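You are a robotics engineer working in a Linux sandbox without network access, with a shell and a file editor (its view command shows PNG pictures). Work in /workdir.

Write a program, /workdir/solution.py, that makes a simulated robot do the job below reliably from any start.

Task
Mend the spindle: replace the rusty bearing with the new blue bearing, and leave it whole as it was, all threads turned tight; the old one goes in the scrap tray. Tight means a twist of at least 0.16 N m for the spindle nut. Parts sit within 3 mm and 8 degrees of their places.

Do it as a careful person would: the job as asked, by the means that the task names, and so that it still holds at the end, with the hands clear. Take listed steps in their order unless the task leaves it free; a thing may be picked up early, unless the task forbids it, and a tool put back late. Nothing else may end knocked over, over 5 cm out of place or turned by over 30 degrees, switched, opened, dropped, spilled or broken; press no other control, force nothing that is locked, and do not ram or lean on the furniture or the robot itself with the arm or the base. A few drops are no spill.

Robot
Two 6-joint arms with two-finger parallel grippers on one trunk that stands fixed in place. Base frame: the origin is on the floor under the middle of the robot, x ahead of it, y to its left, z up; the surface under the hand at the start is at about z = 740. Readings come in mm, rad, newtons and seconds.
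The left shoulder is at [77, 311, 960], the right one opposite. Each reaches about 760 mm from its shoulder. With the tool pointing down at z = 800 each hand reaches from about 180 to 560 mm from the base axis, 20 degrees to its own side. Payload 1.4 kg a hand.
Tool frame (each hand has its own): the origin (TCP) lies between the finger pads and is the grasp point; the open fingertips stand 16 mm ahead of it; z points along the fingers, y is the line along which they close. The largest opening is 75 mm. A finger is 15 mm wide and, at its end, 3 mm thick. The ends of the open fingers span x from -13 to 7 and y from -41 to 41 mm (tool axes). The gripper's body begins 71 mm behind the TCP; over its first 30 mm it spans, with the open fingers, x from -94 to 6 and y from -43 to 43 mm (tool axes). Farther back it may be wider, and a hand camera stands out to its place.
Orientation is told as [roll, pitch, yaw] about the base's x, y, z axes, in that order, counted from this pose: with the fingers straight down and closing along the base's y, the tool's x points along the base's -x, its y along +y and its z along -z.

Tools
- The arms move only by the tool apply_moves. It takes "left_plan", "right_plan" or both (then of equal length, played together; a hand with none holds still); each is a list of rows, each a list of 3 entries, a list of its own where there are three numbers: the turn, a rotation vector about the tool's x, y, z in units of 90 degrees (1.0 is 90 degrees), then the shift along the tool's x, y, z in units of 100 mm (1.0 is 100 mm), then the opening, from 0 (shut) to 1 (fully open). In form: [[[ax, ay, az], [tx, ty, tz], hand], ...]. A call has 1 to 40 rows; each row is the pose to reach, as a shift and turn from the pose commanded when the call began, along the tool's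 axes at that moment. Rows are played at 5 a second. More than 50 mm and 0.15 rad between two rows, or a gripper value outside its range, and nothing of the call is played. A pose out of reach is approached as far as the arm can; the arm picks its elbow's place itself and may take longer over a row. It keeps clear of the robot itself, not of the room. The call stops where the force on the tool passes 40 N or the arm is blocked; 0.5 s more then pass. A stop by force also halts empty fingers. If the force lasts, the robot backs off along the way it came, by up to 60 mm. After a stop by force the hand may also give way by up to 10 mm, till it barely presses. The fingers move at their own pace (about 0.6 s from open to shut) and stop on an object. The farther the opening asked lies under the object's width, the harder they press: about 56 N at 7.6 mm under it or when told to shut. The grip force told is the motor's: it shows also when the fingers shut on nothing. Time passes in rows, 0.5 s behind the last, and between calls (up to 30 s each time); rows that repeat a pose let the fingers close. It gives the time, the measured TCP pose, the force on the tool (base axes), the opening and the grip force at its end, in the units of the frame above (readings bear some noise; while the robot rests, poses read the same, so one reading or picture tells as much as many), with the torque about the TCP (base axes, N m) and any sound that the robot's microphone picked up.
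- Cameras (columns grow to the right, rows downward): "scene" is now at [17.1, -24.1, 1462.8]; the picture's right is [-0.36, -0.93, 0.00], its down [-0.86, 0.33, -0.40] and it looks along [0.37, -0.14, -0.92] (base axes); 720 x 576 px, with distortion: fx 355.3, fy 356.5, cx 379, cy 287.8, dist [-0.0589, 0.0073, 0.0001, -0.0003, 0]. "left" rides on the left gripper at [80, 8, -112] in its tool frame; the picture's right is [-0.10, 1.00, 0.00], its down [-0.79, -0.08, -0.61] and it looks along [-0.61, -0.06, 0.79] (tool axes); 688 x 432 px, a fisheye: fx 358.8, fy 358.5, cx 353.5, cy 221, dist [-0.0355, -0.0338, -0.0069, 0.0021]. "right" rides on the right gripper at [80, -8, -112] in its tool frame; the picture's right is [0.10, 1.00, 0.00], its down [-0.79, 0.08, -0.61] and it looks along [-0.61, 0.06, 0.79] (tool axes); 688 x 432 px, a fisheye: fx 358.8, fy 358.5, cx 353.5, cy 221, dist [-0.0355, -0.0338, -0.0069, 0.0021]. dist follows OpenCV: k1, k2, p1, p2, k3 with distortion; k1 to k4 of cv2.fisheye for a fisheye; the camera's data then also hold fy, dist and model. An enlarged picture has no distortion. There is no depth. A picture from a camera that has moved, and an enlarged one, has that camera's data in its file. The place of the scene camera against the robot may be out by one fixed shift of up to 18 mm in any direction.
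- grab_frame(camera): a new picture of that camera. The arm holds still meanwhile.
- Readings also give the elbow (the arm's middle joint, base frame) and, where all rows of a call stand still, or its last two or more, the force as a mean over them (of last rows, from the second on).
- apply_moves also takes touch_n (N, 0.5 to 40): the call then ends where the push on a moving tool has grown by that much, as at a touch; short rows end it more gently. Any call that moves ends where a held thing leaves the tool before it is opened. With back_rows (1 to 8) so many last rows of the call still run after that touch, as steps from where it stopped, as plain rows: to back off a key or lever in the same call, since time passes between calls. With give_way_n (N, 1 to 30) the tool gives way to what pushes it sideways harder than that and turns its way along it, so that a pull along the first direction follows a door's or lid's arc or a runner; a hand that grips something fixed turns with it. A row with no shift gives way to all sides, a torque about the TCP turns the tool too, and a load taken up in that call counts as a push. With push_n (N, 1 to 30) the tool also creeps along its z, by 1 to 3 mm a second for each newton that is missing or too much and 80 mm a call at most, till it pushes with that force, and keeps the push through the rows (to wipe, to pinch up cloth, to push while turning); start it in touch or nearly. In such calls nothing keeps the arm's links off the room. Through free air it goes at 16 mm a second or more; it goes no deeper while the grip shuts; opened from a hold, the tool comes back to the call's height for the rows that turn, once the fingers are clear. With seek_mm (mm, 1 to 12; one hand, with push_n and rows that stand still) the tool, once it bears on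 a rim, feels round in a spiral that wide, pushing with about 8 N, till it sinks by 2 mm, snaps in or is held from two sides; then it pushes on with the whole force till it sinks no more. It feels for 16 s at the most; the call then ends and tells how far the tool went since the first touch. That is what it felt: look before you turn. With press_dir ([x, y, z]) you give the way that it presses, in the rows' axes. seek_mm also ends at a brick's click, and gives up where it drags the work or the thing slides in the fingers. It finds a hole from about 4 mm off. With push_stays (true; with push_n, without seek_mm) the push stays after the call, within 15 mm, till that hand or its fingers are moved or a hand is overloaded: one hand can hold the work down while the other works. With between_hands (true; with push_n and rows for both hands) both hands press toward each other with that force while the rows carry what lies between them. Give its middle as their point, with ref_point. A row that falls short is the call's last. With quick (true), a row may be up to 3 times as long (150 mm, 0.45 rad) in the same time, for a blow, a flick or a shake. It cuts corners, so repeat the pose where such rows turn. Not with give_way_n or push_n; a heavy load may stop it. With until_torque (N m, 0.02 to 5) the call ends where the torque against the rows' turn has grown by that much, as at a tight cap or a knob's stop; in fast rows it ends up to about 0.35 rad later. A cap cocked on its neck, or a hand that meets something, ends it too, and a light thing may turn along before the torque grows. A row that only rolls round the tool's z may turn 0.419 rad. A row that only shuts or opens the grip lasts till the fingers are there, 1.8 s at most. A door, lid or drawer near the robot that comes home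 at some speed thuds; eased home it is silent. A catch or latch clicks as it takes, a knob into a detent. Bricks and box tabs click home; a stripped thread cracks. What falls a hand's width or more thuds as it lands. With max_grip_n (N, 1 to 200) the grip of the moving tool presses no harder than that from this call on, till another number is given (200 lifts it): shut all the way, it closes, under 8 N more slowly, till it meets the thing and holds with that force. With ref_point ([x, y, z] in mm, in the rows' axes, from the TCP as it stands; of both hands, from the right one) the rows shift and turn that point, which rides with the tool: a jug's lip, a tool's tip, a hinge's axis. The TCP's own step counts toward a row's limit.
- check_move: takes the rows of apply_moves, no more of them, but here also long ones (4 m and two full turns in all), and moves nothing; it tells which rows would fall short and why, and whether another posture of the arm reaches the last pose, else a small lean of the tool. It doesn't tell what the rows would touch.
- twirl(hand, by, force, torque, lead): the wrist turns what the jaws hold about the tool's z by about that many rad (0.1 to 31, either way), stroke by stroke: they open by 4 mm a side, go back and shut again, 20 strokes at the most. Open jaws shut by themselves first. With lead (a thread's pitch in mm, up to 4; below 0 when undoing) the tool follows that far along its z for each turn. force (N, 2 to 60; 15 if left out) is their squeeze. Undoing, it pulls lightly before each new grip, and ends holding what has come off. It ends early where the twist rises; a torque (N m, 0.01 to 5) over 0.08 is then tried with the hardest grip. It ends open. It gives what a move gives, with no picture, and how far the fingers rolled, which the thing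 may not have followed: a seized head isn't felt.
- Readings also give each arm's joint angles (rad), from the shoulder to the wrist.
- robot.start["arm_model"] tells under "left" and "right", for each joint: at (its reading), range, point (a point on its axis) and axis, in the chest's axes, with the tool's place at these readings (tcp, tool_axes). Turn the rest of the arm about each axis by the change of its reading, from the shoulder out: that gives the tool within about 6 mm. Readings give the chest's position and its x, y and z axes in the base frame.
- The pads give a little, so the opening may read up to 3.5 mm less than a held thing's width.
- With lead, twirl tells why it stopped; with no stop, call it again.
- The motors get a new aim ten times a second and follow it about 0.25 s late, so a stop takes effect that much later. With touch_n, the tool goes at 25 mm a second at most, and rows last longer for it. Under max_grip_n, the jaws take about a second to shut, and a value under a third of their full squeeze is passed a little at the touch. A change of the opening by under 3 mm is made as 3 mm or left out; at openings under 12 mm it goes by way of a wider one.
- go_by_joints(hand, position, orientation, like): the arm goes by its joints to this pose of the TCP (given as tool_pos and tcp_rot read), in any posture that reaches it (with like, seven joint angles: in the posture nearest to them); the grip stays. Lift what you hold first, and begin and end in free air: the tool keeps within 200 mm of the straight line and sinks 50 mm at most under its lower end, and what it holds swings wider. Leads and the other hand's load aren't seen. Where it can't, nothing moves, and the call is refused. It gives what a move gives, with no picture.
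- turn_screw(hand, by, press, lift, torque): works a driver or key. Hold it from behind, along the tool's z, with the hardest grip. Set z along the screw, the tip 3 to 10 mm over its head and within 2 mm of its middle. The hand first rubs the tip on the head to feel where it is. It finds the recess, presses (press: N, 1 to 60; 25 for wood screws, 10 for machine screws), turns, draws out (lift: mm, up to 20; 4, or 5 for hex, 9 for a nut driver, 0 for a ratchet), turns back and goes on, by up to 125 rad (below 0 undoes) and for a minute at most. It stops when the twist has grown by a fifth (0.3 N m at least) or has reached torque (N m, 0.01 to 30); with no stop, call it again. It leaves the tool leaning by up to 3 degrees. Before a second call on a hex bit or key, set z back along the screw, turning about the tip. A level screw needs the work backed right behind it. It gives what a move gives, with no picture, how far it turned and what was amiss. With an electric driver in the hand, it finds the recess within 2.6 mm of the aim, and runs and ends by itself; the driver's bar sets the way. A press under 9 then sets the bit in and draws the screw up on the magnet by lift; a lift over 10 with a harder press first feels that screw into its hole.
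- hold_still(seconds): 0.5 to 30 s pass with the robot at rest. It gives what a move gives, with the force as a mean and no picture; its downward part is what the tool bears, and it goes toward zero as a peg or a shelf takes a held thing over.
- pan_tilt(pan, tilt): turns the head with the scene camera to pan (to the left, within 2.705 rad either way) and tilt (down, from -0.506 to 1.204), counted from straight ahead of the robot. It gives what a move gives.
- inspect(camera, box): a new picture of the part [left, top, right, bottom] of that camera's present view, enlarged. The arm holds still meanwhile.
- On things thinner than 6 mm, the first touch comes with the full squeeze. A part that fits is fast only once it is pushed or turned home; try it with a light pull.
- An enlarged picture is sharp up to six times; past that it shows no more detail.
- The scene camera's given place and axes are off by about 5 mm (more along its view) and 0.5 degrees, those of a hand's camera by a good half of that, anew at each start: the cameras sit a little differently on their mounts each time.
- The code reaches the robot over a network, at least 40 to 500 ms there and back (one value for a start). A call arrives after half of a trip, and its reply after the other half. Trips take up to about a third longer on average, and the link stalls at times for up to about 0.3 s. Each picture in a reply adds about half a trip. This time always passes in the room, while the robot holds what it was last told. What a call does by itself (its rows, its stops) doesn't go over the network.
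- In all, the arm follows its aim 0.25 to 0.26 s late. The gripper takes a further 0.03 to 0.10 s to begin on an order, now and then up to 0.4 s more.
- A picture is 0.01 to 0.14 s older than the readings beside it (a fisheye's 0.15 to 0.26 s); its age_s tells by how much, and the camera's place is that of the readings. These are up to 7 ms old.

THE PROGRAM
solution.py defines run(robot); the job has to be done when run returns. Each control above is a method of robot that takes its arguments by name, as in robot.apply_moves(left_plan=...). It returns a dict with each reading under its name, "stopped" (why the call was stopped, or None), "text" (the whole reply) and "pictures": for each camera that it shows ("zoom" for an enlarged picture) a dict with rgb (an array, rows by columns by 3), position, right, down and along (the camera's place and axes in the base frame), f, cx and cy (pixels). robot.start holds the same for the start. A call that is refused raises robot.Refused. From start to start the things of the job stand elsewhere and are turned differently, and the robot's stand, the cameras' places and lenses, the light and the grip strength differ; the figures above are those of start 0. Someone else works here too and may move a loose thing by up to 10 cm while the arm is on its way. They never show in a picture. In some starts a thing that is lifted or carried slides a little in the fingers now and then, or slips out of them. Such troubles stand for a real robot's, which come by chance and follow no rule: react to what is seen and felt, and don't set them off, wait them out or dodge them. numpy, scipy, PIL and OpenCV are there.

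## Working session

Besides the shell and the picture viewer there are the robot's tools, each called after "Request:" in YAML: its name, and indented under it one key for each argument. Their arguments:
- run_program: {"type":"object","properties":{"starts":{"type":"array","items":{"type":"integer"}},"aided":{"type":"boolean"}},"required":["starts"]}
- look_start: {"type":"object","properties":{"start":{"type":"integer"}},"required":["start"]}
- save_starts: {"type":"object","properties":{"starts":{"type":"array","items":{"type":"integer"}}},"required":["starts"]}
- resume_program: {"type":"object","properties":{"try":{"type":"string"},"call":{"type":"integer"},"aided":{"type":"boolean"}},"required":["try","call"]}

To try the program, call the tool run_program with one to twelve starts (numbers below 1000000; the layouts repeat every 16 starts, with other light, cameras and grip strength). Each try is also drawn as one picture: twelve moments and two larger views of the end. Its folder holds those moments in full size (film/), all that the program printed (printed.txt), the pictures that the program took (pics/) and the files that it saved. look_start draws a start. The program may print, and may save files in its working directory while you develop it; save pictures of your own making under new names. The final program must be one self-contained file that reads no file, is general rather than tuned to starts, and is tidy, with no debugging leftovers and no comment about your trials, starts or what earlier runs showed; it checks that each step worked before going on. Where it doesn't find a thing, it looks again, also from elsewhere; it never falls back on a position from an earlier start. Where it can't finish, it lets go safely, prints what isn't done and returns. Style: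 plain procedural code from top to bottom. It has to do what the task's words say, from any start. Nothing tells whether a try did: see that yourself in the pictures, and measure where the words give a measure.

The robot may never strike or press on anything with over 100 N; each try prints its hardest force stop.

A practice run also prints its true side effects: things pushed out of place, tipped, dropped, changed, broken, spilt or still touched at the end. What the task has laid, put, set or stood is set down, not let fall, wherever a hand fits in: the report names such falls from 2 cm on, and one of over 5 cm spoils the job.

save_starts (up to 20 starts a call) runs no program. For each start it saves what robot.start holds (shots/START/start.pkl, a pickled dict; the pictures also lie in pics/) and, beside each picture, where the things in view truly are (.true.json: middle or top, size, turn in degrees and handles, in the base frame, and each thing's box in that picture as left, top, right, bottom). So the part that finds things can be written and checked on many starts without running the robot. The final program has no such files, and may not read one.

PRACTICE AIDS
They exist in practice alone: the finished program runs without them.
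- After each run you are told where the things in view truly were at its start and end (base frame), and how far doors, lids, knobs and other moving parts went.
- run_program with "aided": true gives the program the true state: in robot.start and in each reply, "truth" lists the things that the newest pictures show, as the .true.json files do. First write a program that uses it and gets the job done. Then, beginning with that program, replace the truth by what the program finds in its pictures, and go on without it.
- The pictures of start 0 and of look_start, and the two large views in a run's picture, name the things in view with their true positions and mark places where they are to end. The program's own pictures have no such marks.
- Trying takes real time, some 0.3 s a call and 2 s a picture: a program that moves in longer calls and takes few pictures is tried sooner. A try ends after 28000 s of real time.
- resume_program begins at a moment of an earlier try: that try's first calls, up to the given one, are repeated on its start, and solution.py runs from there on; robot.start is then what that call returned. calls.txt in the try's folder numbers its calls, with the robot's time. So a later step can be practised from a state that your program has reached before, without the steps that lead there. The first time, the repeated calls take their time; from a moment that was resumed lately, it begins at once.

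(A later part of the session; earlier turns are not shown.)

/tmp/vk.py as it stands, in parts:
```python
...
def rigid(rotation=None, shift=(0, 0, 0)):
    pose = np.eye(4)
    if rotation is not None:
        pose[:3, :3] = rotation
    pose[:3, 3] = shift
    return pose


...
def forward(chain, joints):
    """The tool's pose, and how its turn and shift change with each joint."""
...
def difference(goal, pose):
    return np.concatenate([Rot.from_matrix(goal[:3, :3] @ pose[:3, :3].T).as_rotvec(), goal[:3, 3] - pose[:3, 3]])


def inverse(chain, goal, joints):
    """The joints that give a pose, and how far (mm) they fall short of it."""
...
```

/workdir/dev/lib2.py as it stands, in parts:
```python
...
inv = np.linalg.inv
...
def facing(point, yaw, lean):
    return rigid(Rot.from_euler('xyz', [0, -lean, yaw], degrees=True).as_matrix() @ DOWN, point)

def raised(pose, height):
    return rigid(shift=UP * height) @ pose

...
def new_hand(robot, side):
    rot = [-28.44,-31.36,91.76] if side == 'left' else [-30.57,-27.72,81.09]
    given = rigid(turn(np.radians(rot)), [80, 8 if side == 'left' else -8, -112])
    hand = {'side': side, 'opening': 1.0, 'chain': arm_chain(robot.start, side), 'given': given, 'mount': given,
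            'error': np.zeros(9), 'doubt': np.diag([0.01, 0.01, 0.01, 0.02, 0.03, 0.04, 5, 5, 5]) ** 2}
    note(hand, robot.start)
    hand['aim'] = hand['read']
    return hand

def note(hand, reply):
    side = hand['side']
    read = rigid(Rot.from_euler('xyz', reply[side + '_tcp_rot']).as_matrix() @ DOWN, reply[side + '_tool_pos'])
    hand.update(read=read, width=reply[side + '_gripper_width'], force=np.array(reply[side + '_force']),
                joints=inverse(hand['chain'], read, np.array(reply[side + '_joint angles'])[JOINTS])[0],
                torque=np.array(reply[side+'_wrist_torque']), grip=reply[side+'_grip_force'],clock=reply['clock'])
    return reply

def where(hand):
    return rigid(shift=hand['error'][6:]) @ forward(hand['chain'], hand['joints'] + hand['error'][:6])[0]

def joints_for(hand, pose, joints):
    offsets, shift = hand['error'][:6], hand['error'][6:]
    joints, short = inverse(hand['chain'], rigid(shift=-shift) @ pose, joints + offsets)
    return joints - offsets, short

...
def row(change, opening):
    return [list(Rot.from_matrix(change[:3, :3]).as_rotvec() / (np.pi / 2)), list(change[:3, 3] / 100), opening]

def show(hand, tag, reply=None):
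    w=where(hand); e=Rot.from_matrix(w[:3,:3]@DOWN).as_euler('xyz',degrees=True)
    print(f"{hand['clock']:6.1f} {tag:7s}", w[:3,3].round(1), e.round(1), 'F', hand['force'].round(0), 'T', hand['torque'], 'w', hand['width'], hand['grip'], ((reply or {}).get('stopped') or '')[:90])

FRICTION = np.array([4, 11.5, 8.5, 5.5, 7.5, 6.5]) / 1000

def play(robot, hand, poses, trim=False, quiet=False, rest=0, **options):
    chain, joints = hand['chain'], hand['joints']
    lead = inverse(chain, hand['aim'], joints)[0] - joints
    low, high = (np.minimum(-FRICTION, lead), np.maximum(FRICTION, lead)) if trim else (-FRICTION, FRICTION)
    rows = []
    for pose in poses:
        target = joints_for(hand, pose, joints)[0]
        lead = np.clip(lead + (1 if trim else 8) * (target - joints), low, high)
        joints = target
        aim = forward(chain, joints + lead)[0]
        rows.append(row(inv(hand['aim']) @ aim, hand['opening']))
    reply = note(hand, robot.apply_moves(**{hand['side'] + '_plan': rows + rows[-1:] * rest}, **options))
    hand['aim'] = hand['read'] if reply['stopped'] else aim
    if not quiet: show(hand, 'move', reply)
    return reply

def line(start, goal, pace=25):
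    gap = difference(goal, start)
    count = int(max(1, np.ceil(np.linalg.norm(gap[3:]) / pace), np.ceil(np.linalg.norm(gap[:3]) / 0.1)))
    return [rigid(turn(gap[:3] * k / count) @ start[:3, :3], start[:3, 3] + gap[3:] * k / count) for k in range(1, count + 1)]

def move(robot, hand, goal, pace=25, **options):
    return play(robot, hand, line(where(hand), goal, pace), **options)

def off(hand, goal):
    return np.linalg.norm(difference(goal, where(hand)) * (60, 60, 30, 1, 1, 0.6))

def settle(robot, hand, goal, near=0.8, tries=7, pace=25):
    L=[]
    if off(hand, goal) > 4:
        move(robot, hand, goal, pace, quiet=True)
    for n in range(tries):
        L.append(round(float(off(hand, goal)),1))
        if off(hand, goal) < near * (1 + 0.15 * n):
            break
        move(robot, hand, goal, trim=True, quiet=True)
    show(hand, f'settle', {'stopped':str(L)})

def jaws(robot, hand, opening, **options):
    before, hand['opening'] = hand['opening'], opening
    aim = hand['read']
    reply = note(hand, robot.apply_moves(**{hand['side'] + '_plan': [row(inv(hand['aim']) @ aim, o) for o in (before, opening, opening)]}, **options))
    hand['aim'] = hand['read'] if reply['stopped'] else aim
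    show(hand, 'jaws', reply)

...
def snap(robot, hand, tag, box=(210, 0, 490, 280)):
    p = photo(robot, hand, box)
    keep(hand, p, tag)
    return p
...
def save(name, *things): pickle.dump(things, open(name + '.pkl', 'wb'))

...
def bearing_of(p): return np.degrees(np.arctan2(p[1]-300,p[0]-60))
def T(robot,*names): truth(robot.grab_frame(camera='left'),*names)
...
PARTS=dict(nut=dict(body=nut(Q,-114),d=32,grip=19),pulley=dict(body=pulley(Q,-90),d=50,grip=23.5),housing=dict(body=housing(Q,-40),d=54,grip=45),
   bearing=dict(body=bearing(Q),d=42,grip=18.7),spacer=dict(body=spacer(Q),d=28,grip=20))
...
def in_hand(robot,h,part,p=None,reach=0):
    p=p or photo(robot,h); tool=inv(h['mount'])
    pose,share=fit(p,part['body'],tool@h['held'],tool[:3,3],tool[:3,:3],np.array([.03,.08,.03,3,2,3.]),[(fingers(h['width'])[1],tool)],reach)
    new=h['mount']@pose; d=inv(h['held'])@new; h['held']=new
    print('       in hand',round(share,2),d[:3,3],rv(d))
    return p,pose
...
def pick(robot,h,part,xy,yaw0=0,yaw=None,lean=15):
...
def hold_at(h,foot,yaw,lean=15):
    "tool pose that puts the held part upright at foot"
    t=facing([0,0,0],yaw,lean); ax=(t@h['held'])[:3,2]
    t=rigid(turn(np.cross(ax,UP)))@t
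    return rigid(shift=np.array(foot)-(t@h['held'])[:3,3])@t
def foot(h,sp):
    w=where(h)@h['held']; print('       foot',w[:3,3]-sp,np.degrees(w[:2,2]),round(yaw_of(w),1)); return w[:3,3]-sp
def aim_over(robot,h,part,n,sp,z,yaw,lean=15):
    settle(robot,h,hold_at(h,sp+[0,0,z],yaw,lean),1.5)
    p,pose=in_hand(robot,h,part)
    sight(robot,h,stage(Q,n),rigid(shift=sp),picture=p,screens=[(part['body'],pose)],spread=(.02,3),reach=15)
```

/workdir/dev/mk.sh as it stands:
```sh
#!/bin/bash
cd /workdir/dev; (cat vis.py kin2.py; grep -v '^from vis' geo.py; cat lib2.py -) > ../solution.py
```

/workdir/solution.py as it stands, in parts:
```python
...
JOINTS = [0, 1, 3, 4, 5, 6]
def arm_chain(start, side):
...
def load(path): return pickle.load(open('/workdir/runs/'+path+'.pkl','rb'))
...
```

```bash
cd /workdir/dev; ./mk.sh <<'E'
def wob(robot,h,q,pattern,pre=()):
    ch=h['chain']; qs=list(pre)+[q+a*FRICTION for a in pattern]
    aims=[forward(ch,x)[0] for x in qs]
    note(h,robot.apply_moves(left_plan=[row(inv(h['aim'])@a,1.0) for a in aims])); h['aim']=aims[-1]
def run(robot):
    h=new_hand(robot,'left'); ch=h['chain']
    c=[t for t in robot.start['truth'] if t['name']=='spindle housing'][0]['centre']
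    sp=np.array([c[0],c[1],740.])
    rng=np.random.default_rng(0)
    pats={'fast2':[2,-2,1.7,-1.7,1.4,-1.4,1.1,-1.1,.8,-.8,0],'fast3':[3,-3,2.5,-2.5,2,-2,1.5,-1.5,1,-1,0],
          'slow':[1.5,1.5,-1.35,-1.35,1.2,1.2,-1.05,-1.05,.9,.9,-.75,-.75,0],'short':[2,-2,1.5,-1.5,1,0]}
    for centre in (sp+[-10,0,185],np.array([sp[0]-50,sp[1]+150,800])):
        b=bearing_of(centre); L={}
        move(robot,h,facing([*centre[:2],940],b,20))
        for k in range(6):
          for name,pat in pats.items():
            goal=facing(centre+rng.uniform(-12,12,3),b+rng.uniform(-5,5),20+rng.uniform(-2,2))
            move(robot,h,raised(goal,12),quiet=True)
            q=inverse(ch,goal,h['joints'])[0]; sag=np.zeros(6); e=[]
            for n in range(3):
                wob(robot,h,q+sag,pat); sag+=(1,.6,.6)[n]*(q-h['joints']); e.append(difference(goal,h['read'])[3:])
            L.setdefault(name,[]).append(e)
        for k,v in L.items():
            v=np.array(v)
            print(k,'mean0',v[:,0].mean(0),'sd0',v[:,0].std(0),'rms1',np.sqrt((v[:,1]**2).mean(0)),'rms2',np.sqrt((v[:,2]**2).mean(0)))
E
```

```text
(no output)
```

Request:
run_program:
  starts: [8,11,0]
  aided: true

```text
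start 8: the program crashed; ended at 13 s after 7 calls; force stops 0; side effects: none; picture: runs/016_start8/film.png
truly, at the start (base frame, mm): blue bearing middle [319.0, 76.0, 746.0], turned 3.0 degrees; spindle housing middle [430.0, 150.0, 807.0], turned -90.0 degrees; belt pulley middle [430.0, 150.0, 841.0], turned -90.0 degrees; spindle nut middle [430.0, 150.0, 861.0], turned -90.0 degrees; scrap tray top [477.0, -2.0, 744.0], turned 113.0 degrees; scrap tray middle [477.0, -2.0, 753.0], turned 113.0 degrees
truly, at the end (base frame, mm): blue bearing middle [319.0, 76.0, 746.0], turned 3.0 degrees; spindle housing middle [430.0, 150.0, 807.0], turned -90.0 degrees; belt pulley middle [430.0, 150.0, 841.0], turned -90.0 degrees; spindle nut middle [430.0, 150.0, 861.0], turned -90.0 degrees; scrap tray top [477.0, -2.0, 744.0], turned 113.0 degrees; scrap tray middle [477.0, -2.0, 753.0], turned 113.0 degrees; spindle leaflet middle [721.0, 216.0, 873.0], turned -92.0 degrees
   2.3 move    [420.2 152.4 939.3] [ -0.3 -19.5 -22.6] F [-3.  1. -1.] T [0.05 0.07 0.04] w 75.1 0.1 
Traceback (most recent call last):
  File "solution.py", line 534, in run
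    wob(robot,h,q+sag,pat); sag+=(1,.6,.6)[n]*(q-h['joints']); e.append(difference(goal,h['read'])[3:])
    ~~~^^^^^^^^^^^^^^^^^^^
  File "solution.py", line 517, in wob
    note(h,robot.apply_moves(left_plan=[row(inv(h['aim'])@a,1.0) for a in aims])); h['aim']=aims[-1]
           ~~~~~~~~~~~~~~~~~^^^^^^^^^^^^^^^^^^^^^^^^^^^^^^^^^^^^^^^^^^^^^^^^^^^^
Refused: row 2 steps farther than a row can; nothing moved

start 11: the program crashed; ended at 14 s after 7 calls; force stops 0; side effects: none; picture: runs/016_start11/film.png
truly, at the start (base frame, mm): blue bearing middle [429.0, -46.0, 746.0], turned 80.0 degrees; spindle housing middle [530.0, 250.0, 807.0], turned -90.0 degrees; belt pulley middle [530.0, 250.0, 841.0], turned -90.0 degrees; spindle nut middle [530.0, 250.0, 861.0], turned -90.0 degrees; scrap tray top [449.0, 113.0, 744.0], turned -169.0 degrees; scrap tray middle [449.0, 113.0, 753.0], turned -169.0 degrees
truly, at the end (base frame, mm): blue bearing middle [429.0, -46.0, 746.0], turned 80.0 degrees; spindle housing middle [530.0, 250.0, 807.0], turned -90.0 degrees; belt pulley middle [530.0, 250.0, 841.0], turned -90.0 degrees; spindle nut middle [530.0, 250.0, 861.0], turned -90.0 degrees; scrap tray top [449.0, 113.0, 744.0], turned -169.0 degrees; scrap tray middle [449.0, 113.0, 753.0], turned -169.0 degrees; spindle leaflet middle [869.0, 336.0, 873.0], turned -93.0 degrees
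   2.8 move    [518.5 250.9 940.5] [  0.2 -20.1  -6.3] F [-11.   2.  -4.] T [-0.07 -0.01  0.01] w 74.9 0.1 
Traceback (most recent call last):
  File "solution.py", line 534, in run
    wob(robot,h,q+sag,pat); sag+=(1,.6,.6)[n]*(q-h['joints']); e.append(difference(goal,h['read'])[3:])
    ~~~^^^^^^^^^^^^^^^^^^^
  File "solution.py", line 517, in wob
    note(h,robot.apply_moves(left_plan=[row(inv(h['aim'])@a,1.0) for a in aims])); h['aim']=aims[-1]
           ~~~~~~~~~~~~~~~~~^^^^^^^^^^^^^^^^^^^^^^^^^^^^^^^^^^^^^^^^^^^^^^^^^^^^
Refused: row 2 steps farther than a row can; nothing moved

start 0: the program crashed; ended at 16 s after 7 calls; force stops 0; side effects: none; picture: runs/016_start0/film.png
truly, at the start (base frame, mm): blue bearing middle [273.0, 11.0, 746.0], turned 130.0 degrees; spindle housing middle [380.0, 50.0, 807.0], turned -90.0 degrees; belt pulley middle [380.0, 50.0, 841.0], turned -90.0 degrees; spindle nut middle [380.0, 50.0, 861.0], turned -90.0 degrees; scrap tray top [432.0, -107.0, 744.0], turned -133.0 degrees; scrap tray middle [432.0, -107.0, 753.0], turned -133.0 degrees
truly, at the end (base frame, mm): blue bearing middle [273.0, 11.0, 746.0], turned 130.0 degrees; spindle housing middle [380.0, 50.0, 807.0], turned -90.0 degrees; belt pulley middle [380.0, 50.0, 841.0], turned -90.0 degrees; spindle nut middle [380.0, 50.0, 861.0], turned -90.0 degrees; scrap tray top [432.0, -107.0, 744.0], turned -133.0 degrees; scrap tray middle [432.0, -107.0, 753.0], turned -133.0 degrees; spindle leaflet middle [698.0, -60.0, 873.0], turned -84.0 degrees
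   4.3 move    [370.3  50.7 939.6] [ -0.3 -19.4 -38.5] F [-4.  4. -1.] T [ 0.01  0.02 -0.04] w 74.9 0.0 
Traceback (most recent call last):
  File "solution.py", line 534, in run
    wob(robot,h,q+sag,pat); sag+=(1,.6,.6)[n]*(q-h['joints']); e.append(difference(goal,h['read'])[3:])
    ~~~^^^^^^^^^^^^^^^^^^^
  File "solution.py", line 517, in wob
    note(h,robot.apply_moves(left_plan=[row(inv(h['aim'])@a,1.0) for a in aims])); h['aim']=aims[-1]
           ~~~~~~~~~~~~~~~~~^^^^^^^^^^^^^^^^^^^^^^^^^^^^^^^^^^^^^^^^^^^^^^^^^^^^
Refused: row 2 steps farther than a row can; nothing moved
```

```bash
cd /workdir/dev; python3 - <<'E'
src=open('/workdir/solution.py').read()
exec(src)
st=pickle.load(open(f'/workdir/shots/8/start.pkl','rb')); ch=arm_chain(st,'left')
q=inverse(ch,facing([430,150,880],-22,15),np.array(st['left_joint angles'])[JOINTS])[0]
print(forward(ch,q)[1]*FRICTION*np.array([57.3]*3+[1]*3)[:,None])
open('/workdir/solution.py','w').write(src.replace("q+a*FRICTION for","q+a*FRICTION*[1,1,-1,-1,1,1] for"))
E
```

```text
[[ 0.    0.25  0.18  0.12  0.38 -0.09]
 [ 0.    0.61  0.45  0.29 -0.16  0.04]
 [-0.23  0.    0.   -0.    0.11  0.36]
 [-0.6  -0.85 -2.49 -1.24  0.47 -0.11]
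 [-1.48  0.35  1.01  0.5   1.16 -0.27]
 [-0.   -4.36 -2.22 -0.11 -0.    0.  ]]
```

Request:
run_program:
  starts: [8,11,0]
  aided: true

```text
start 8: the program ran to its end; ended at 450 s after 194 calls; force stops 0; side effects: none; picture: runs/017_start8/film.png
truly, at the start (base frame, mm): blue bearing middle [319.0, 76.0, 746.0], turned 3.0 degrees; spindle housing middle [430.0, 150.0, 807.0], turned -90.0 degrees; belt pulley middle [430.0, 150.0, 841.0], turned -90.0 degrees; spindle nut middle [430.0, 150.0, 861.0], turned -90.0 degrees; scrap tray top [477.0, -2.0, 744.0], turned 113.0 degrees; scrap tray middle [477.0, -2.0, 753.0], turned 113.0 degrees
truly, at the end (base frame, mm): blue bearing middle [319.0, 76.0, 746.0], turned 3.0 degrees; spindle housing middle [430.0, 150.0, 807.0], turned -90.0 degrees; belt pulley middle [430.0, 150.0, 841.0], turned -90.0 degrees; spindle nut middle [430.0, 150.0, 861.0], turned -90.0 degrees; scrap tray top [477.0, -2.0, 744.0], turned 113.0 degrees; scrap tray middle [477.0, -2.0, 753.0], turned 113.0 degrees; spindle leaflet middle [721.0, 216.0, 873.0], turned -92.0 degrees
   2.3 move    [420.2 152.4 939.3] [ -0.3 -19.5 -22.6] F [-3.  1. -1.] T [0.05 0.07 0.04] w 75.1 0.1 
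fast2 mean0 [ 0.5  -0.04  1.69] sd0 [0.91 0.6  0.84] rms1 [1.11 0.58 0.88] rms2 [0.47 0.62 0.43]
fast3 mean0 [1.33 0.04 1.79] sd0 [0.68 0.91 1.09] rms1 [1.35 1.14 1.25] rms2 [0.85 1.57 1.29]
slow mean0 [ 0.68 -0.13  2.01] sd0 [0.53 0.45 1.23] rms1 [1.27 0.45 1.78] rms2 [0.67 0.39 0.79]
short mean0 [0.73 0.12 1.16] sd0 [1.05 0.5  1.43] rms1 [1.01 0.83 1.27] rms2 [0.92 0.9  1.19]
 226.9 move    [382.6 298.3 940.5] [ -0.1 -20.   -0.1] F [ 1. -1. -1.] T [ 0.02 -0.1  -0.02] w 75.1 0.1 
fast2 mean0 [0.68 0.55 1.05] sd0 [1.21 0.88 0.8 ] rms1 [1.36 1.01 1.61] rms2 [1.68 0.64 1.29]
fast3 mean0 [0.96 0.42 1.4 ] sd0 [0.97 0.45 0.6 ] rms1 [1.88 0.72 1.1 ] rms2 [1.74 0.55 0.93]
slow mean0 [1.29 0.79 1.66] sd0 [1.01 0.42 0.71] rms1 [1.23 0.56 0.67] rms2 [1.3  0.62 0.4 ]
short mean0 [0.79 1.03 1.06] sd0 [0.77 0.65 0.83] rms1 [1.18 0.68 1.27] rms2 [1.37 0.38 0.59]

start 11: the program ran to its end; ended at 469 s after 194 calls; force stops 0; side effects: none; picture: runs/017_start11/film.png
truly, at the start (base frame, mm): blue bearing middle [429.0, -46.0, 746.0], turned 80.0 degrees; spindle housing middle [530.0, 250.0, 807.0], turned -90.0 degrees; belt pulley middle [530.0, 250.0, 841.0], turned -90.0 degrees; spindle nut middle [530.0, 250.0, 861.0], turned -90.0 degrees; scrap tray top [449.0, 113.0, 744.0], turned -169.0 degrees; scrap tray middle [449.0, 113.0, 753.0], turned -169.0 degrees
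truly, at the end (base frame, mm): blue bearing middle [429.0, -46.0, 746.0], turned 80.0 degrees; spindle housing middle [530.0, 250.0, 807.0], turned -90.0 degrees; belt pulley middle [530.0, 250.0, 841.0], turned -90.0 degrees; spindle nut middle [530.0, 250.0, 861.0], turned -90.0 degrees; scrap tray top [449.0, 113.0, 744.0], turned -169.0 degrees; scrap tray middle [449.0, 113.0, 753.0], turned -169.0 degrees; spindle leaflet middle [869.0, 336.0, 873.0], turned -93.0 degrees
   2.7 move    [517.8 251.6 940.1] [  0.3 -19.9  -6. ] F [-9.  2. -3.] T [-0.04  0.02  0.02] w 74.9 0.1 
fast2 mean0 [0.78 0.16 2.04] sd0 [0.35 0.25 0.97] rms1 [0.52 0.45 0.58] rms2 [0.68 0.58 0.82]
fast3 mean0 [ 1.23 -0.05  1.29] sd0 [0.43 0.52 0.34] rms1 [0.78 0.66 0.57] rms2 [0.62 0.46 0.7 ]
slow mean0 [1.32 0.03 3.04] sd0 [0.64 0.82 0.67] rms1 [0.97 0.52 0.76] rms2 [1.27 0.35 1.25]
short mean0 [0.34 0.56 0.76] sd0 [0.55 0.51 1.  ] rms1 [0.96 0.6  0.95] rms2 [0.99 0.69 0.89]
 236.3 move    [479.3 399.6 938.1] [  0.2 -19.6  13.3] F [ 1. -1. -1.] T [0.08 0.   0.12] w 74.9 0.2 
fast2 mean0 [ 0.54 -0.15 -0.57] sd0 [0.77 0.74 1.21] rms1 [0.68 0.74 1.06] rms2 [0.92 0.31 1.25]
fast3 mean0 [ 0.56  0.56 -0.04] sd0 [0.5  0.43 0.37] rms1 [1.11 0.61 0.88] rms2 [0.84 0.31 0.68]
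slow mean0 [ 1.29  0.4  -0.04] sd0 [0.55 0.69 1.13] rms1 [1.41 0.58 1.25] rms2 [1.09 0.58 1.59]
short mean0 [-0.81 -0.46 -2.51] sd0 [1.04 0.78 1.25] rms1 [0.96 0.64 1.25] rms2 [1.4  0.83 2.53]

start 0: the program ran to its end; ended at 463 s after 194 calls; force stops 0; side effects: none; picture: runs/017_start0/film.png
truly, at the start (base frame, mm): blue bearing middle [273.0, 11.0, 746.0], turned 130.0 degrees; spindle housing middle [380.0, 50.0, 807.0], turned -90.0 degrees; belt pulley middle [380.0, 50.0, 841.0], turned -90.0 degrees; spindle nut middle [380.0, 50.0, 861.0], turned -90.0 degrees; scrap tray top [432.0, -107.0, 744.0], turned -133.0 degrees; scrap tray middle [432.0, -107.0, 753.0], turned -133.0 degrees
truly, at the end (base frame, mm): blue bearing middle [273.0, 11.0, 746.0], turned 130.0 degrees; spindle housing middle [380.0, 50.0, 807.0], turned -90.0 degrees; belt pulley middle [380.0, 50.0, 841.0], turned -90.0 degrees; spindle nut middle [380.0, 50.0, 861.0], turned -90.0 degrees; scrap tray top [432.0, -107.0, 744.0], turned -133.0 degrees; scrap tray middle [432.0, -107.0, 753.0], turned -133.0 degrees; spindle leaflet middle [698.0, -60.0, 873.0], turned -84.0 degrees
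   4.3 move    [370.1  50.9 939.3] [ -0.3 -19.7 -38.5] F [-6.  6. -2.] T [ 0.02  0.06 -0.06] w 74.9 0.0 
fast2 mean0 [-0.17  0.24  1.46] sd0 [0.74 0.51 1.04] rms1 [0.41 0.23 1.18] rms2 [0.7  0.51 1.01]
fast3 mean0 [0.75 0.15 2.12] sd0 [0.96 0.7  0.61] rms1 [1.01 0.84 0.89] rms2 [0.8  0.61 0.44]
slow mean0 [ 0.28 -0.03  2.39] sd0 [0.95 0.74 1.01] rms1 [1.03 0.7  1.01] rms2 [0.85 0.6  0.73]
short mean0 [0.24 0.14 1.13] sd0 [0.53 0.63 0.47] rms1 [0.82 0.88 1.09] rms2 [0.24 0.54 0.92]
 233.8 move    [330.5 197.6 939.8] [ -0.1 -20.2 -20.3] F [ 4. -3.  1.] T [ 0.04 -0.06  0.12] w 74.9 0.0 
fast2 mean0 [0.76 0.61 0.8 ] sd0 [0.56 0.68 0.25] rms1 [0.66 0.67 0.79] rms2 [0.89 0.58 0.61]
fast3 mean0 [1.34 1.02 1.13] sd0 [0.85 0.42 0.38] rms1 [1.22 0.39 0.41] rms2 [0.93 0.57 0.6 ]
slow mean0 [0.67 0.82 1.14] sd0 [0.77 0.57 0.48] rms1 [1.02 0.36 0.56] rms2 [0.4  0.52 0.58]
short mean0 [0.61 1.26 0.84] sd0 [0.97 0.39 0.41] rms1 [1.33 0.59 0.7 ] rms2 [0.41 0.46 0.5 ]
```

```bash
cd /workdir/dev; python3 - <<'E'
s=open('lib2.py').read()
a=s.index("def play("); b=s.index("def line(")
s=s[:a]+'''WOBBLE = np.outer([2, -2, 1.7, -1.7, 1.4, -1.4, 1.1, -1.1, 0.8, -0.8, 0], FRICTION * (1, 1, -1, -1, 1, 1))

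def play(robot, hand, poses, wobble=False, quiet=False, rest=0, **options):
    chain, joints = hand['chain'], hand['joints']
    lead = np.clip(inverse(chain, hand['aim'], joints)[0] - joints - hand['sag'], -FRICTION, FRICTION)
    aims = []
    for pose in poses:
        target = joints_for(hand, pose, joints)[0]
        lead = np.clip(lead + 8 * (target - joints), -FRICTION, FRICTION)
        joints = target
        aims.append(joints + lead)
    if wobble:
        aims = aims[:-1] + [joints] + list(joints + WOBBLE)
    aims = [forward(chain, aim + hand['sag'])[0] for aim in aims]
    while aims:
        batch, aims = aims[:40], aims[40:]
        rows = [row(inv(hand['aim']) @ aim, hand['opening']) for aim in batch]
        reply = note(hand, robot.apply_moves(**{hand['side'] + '_plan': rows + rows[-1:] * rest}, **options))
        hand['aim'] = hand['read'] if reply['stopped'] else batch[-1]
        if reply['stopped']: break
    if not quiet: show(hand, 'move', reply)
    return reply

'''+s[b:]
a=s.index("def settle("); b=s.index("def jaws(")
s=s[:a]+'''def settle(robot, hand, goal, near=1.0, tries=6, pace=25):
    L=[]
    for n in range(tries):
        if move(robot, hand, goal, pace, wobble=True, quiet=True)['stopped']:
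            L.append('stopped'); break
        gap = joints_for(hand, goal, hand['joints'])[0] - hand['joints']
        hand['sag'] = np.clip(hand['sag'] + (0.8 if off(hand, goal) > 2.5 else 0.4) * gap, -2 * FRICTION, 2 * FRICTION)
        L.append(round(float(off(hand, goal)),1))
        if off(hand, goal) < near * (1 + 0.15 * n):
            break
    show(hand, f'settle', {'stopped':str(L)+str((hand['sag']*1000).round(0))})

'''+s[b:]
s=s.replace("'error': np.zeros(9),","'error': np.zeros(9), 'sag': np.zeros(6),")
s=s.replace("    aim = hand['read']\n    reply","    aim = forward(hand['chain'], hand['joints'] + hand['sag'])[0]\n    reply")
s+='''
def release(robot,h,yaw,lean=15,top=925):
    jaws(robot,h,min(1,(h['width']+22)/75))
    h['sag']=h['sag']*0
    move(robot,h,facing([*where(h)[:2,3],top],yaw,lean),12)
    jaws(robot,h,1)
'''
open('lib2.py','w').write(s)
E
./mk.sh <<'E'
def run(robot):
    h,sp,b=load('015_start8/a'); note(h,robot.start); h['sag']=np.zeros(6); place=rigid(shift=sp)
    for n,(name,xy,seat) in enumerate((('bearing',None,42),('spacer',(515,362),54),('bearing',(338,342),78))):
        part=PARTS[name]
        if xy:
            pick(robot,h,part,xy)
            move(robot,h,hold_at(h,sp+[0,0,160],b))
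            aim_over(robot,h,part,n,sp,135,b)
        settle(robot,h,hold_at(h,sp+[0,0,130],b),1.2)
        settle(robot,h,hold_at(h,sp+[0,0,97],b),1.2,pace=6); foot(h,sp)
        move(robot,h,hold_at(h,sp+[0,0,seat-5],b),5,wobble=True); foot(h,sp)
        release(robot,h,b)
    T(robot,'bearing')
    part=PARTS['housing']
    pick(robot,h,part,(435,369))
    move(robot,h,hold_at(h,sp+[0,0,140],b))
    aim_over(robot,h,part,3,sp,133,b)
    snap(robot,h,'hover')
    for d in ([0,0],[1.5,0],[-1.5,0],[0,2],[0,-3],[3,0],[-3,0],[0,0]):
        print('--- offset',d)
        settle(robot,h,hold_at(h,sp+[*d,97],b),1.0,pace=6); foot(h,sp)
        move(robot,h,hold_at(h,sp+[*d,80],b),3,wobble=True); z=foot(h,sp)[2]
        if z<86:
            move(robot,h,hold_at(h,sp+[*d,35],b),4,wobble=True); foot(h,sp)
        in_hand(robot,h,part); T(robot,'housing')
    release(robot,h,b)
    part=PARTS['pulley']
    pick(robot,h,part,(457,279),19,yaw=b+19)
    move(robot,h,hold_at(h,sp+[0,0,150],b))
    aim_over(robot,h,part,4,sp,133,b); foot(h,sp)
    save('a',h,sp,b)
E
grep -n "" ../runs/015_start8/calls.txt | sed -n '322,336p'
```

```text
322:322 530.4 s apply_moves
323:323 531.4 s apply_moves
324:324 532.2 s apply_moves
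325:325 533.1 s apply_moves
326:326 535.6 s apply_moves
327:327 538.0 s apply_moves
328:328 538.1 s inspect
329:329 540.4 s apply_moves
330:330 541.3 s apply_moves
331:331 542.2 s apply_moves
332:332 543.1 s apply_moves
333:333 543.3 s inspect
334:334 544.5 s apply_moves
335:335 545.4 s apply_moves
336:336 546.3 s apply_moves
```

Request:
resume_program:
  try: "runs/015_start8"
  call: 333
  aided: true

```text
start 8: the program ran to its end; ended at 926 s after 149 calls; force stops 0; side effects: spindle pulley is still touched; picture: runs/018_start8/film.png
truly, at the start (base frame, mm): blue bearing middle [319.0, 76.0, 746.0], turned 3.0 degrees; spindle housing middle [430.0, 150.0, 807.0], turned -90.0 degrees; belt pulley middle [430.0, 150.0, 841.0], turned -90.0 degrees; spindle nut middle [430.0, 150.0, 861.0], turned -90.0 degrees; scrap tray top [477.0, -2.0, 744.0], turned 113.0 degrees; scrap tray middle [477.0, -2.0, 753.0], turned 113.0 degrees
truly, at the end (base frame, mm): blue bearing middle [430.0, 150.0, 788.0], turned 21.0 degrees; bearing spacer middle [430.0, 150.0, 806.0], turned -100.0 degrees; blue bearing middle [331.0, 348.0, 746.0], turned -57.0 degrees; spindle housing middle [430.0, 149.0, 791.0], turned -86.0 degrees; belt pulley middle [430.0, 151.0, 885.0], turned -90.0 degrees; spindle nut middle [377.0, 259.0, 747.0], turned -176.0 degrees; rusty bearing middle [399.0, 452.0, 746.0], turned -44.0 degrees; scrap tray top [477.0, -2.0, 744.0], turned 113.0 degrees; scrap tray middle [477.0, -2.0, 753.0], turned 113.0 degrees; spindle leaflet middle [721.0, 216.0, 873.0], turned -92.0 degrees
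--- offset [0, 0]
 882.7 settle  [430.1 150.1 879. ] [  0.4 -19.9 -22.3] F [-3.  1. -2.] T [-0.01  0.02 -0.03] w 53.3 34.5 [0.5][  1. -11.  -6.  -6.   2.   1.]
       foot [-0.1   0.16 96.28] [0.06 0.08] -32.4
 886.8 move    [432.7 150.  864.8] [  0.7 -20.3 -22.2] F [-3.  0. -1.] T [-0.01 -0.02  0.01] w 53.3 34.1 
       foot [ 2.82  0.08 82.1 ] [-0.41 -0.01] -32.1
 892.1 move    [430.6 149.4 819.5] [  0.4 -20.1 -22.2] F [ 2. -1. -1.] T [0.   0.02 0.03] w 53.3 34.6 
       foot [ 0.51 -0.6  36.8 ] [-0.15  0.17] -32.3
       in hand 0.75 [-0.02 -0.04  0.02] [-0.03  0.01  0.  ]
       truth spindle housing [430.0, 150.0, 805.0] -86.0 0 [54.0, 54.0, 55.0] [777.0, 833.0]
 894.4 jaws    [430.5 149.1 819.6] [  0.4 -20.1 -22.2] F [ 0.  0. -0.] T [0.02 0.05 0.02] w 75.1 0.0 
 896.9 move    [431.8 149.7 925.6] [ -0.1 -15.2 -21.9] F [-3.  0. -1.] T [-0.01 -0.07  0.07] w 75.1 0.1 
 898.2 jaws    [431.7 149.3 925.7] [ -0.2 -15.3 -22. ] F [ 1. -1. -0.] T [ 0.02 -0.01  0.  ] w 75.1 0.0 
 899.1 move    [430.9 148.4 929.3] [ -0.1 -14.9 -22.1] F [-8.  4. -3.] T [-0.09 -0.09 -0.07] w 75.1 0.0 
 901.0 move    [455.6 279.4 929.5] [ -0.1 -14.6  -3.5] F [-7. -1. -1.] T [ 0.03 -0.08 -0.03] w 75.1 0.1 
 902.7 move    [458.  278.7 810.8] [  0.2 -14.5  -3.2] F [-1. -0.  2.] T [-0.02  0.06 -0.02] w 75.1 0.1 
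       locate 0.77 [457.01 278.67 738.69] [ 0.32  0.04 19.04]
 906.6 settle  [456.3 279.8 767.7] [ -0.1 -14.8  -3.1] F [-3. -0. -0.] T [ 0.   -0.01  0.02] w 75.1 0.1 [1.4][ 1. -1.  0. -1.  1.  2.]
       locate 0.79 [457.28 279.15 738.74] [ 0.37  0.09 19.23]
 910.2 settle  [458.  279.2 761.4] [  0.2 -14.9  -3.1] F [0. 0. 1.] T [0.01 0.03 0.  ] w 75.1 0.1 [0.9][ 1. -3.  2. -2. -0.  2.]
 912.3 jaws    [458.1 279.2 761.5] [  0.2 -14.9  -3.1] F [-2.  0.  0.] T [-0.01 -0.01  0.01] w 48.8 35.7 
 914.4 move    [456.6 279.8 929.2] [  0.1 -14.5  -3.1] F [-1.  1. -3.] T [ 0.01 -0.1  -0.01] w 48.8 35.5 
       in hand 0.75 [ 0.26 -0.04  0.23] [-0.1  -0.08 -0.  ]
 916.8 move    [429.3 148.6 911.9] [ -0.6 -14.4 -21.7] F [-5.  3. -2.] T [ 0.    0.01 -0.07] w 48.8 35.9 
 926.0 settle  [430.  149.5 895.1] [ -0.2 -15.  -22.1] F [ 0.  1. -0.] T [ 0.04 -0.03 -0.01] w 48.8 35.6 [2.0, 2.9, 0.5][  4. -10.  -2.  -3.   3.   4.]
       in hand 0.75 [-0.02  0.03  0.03] [ 0.02 -0.02 -0.05]
       sight 0.48 chg [-0.4  -0.86  0.16] [-0.89  2.17 -0.45] left [-0.19  0.17 -0.13] at [ -0.67   1.54 154.78] err [  8. -12.  10.  17.  32.  16.] [ 4.9 -0.6 -4. ]
       foot [ -0.88   1.64 132.34] [-0.45  0.22] 0.2
```

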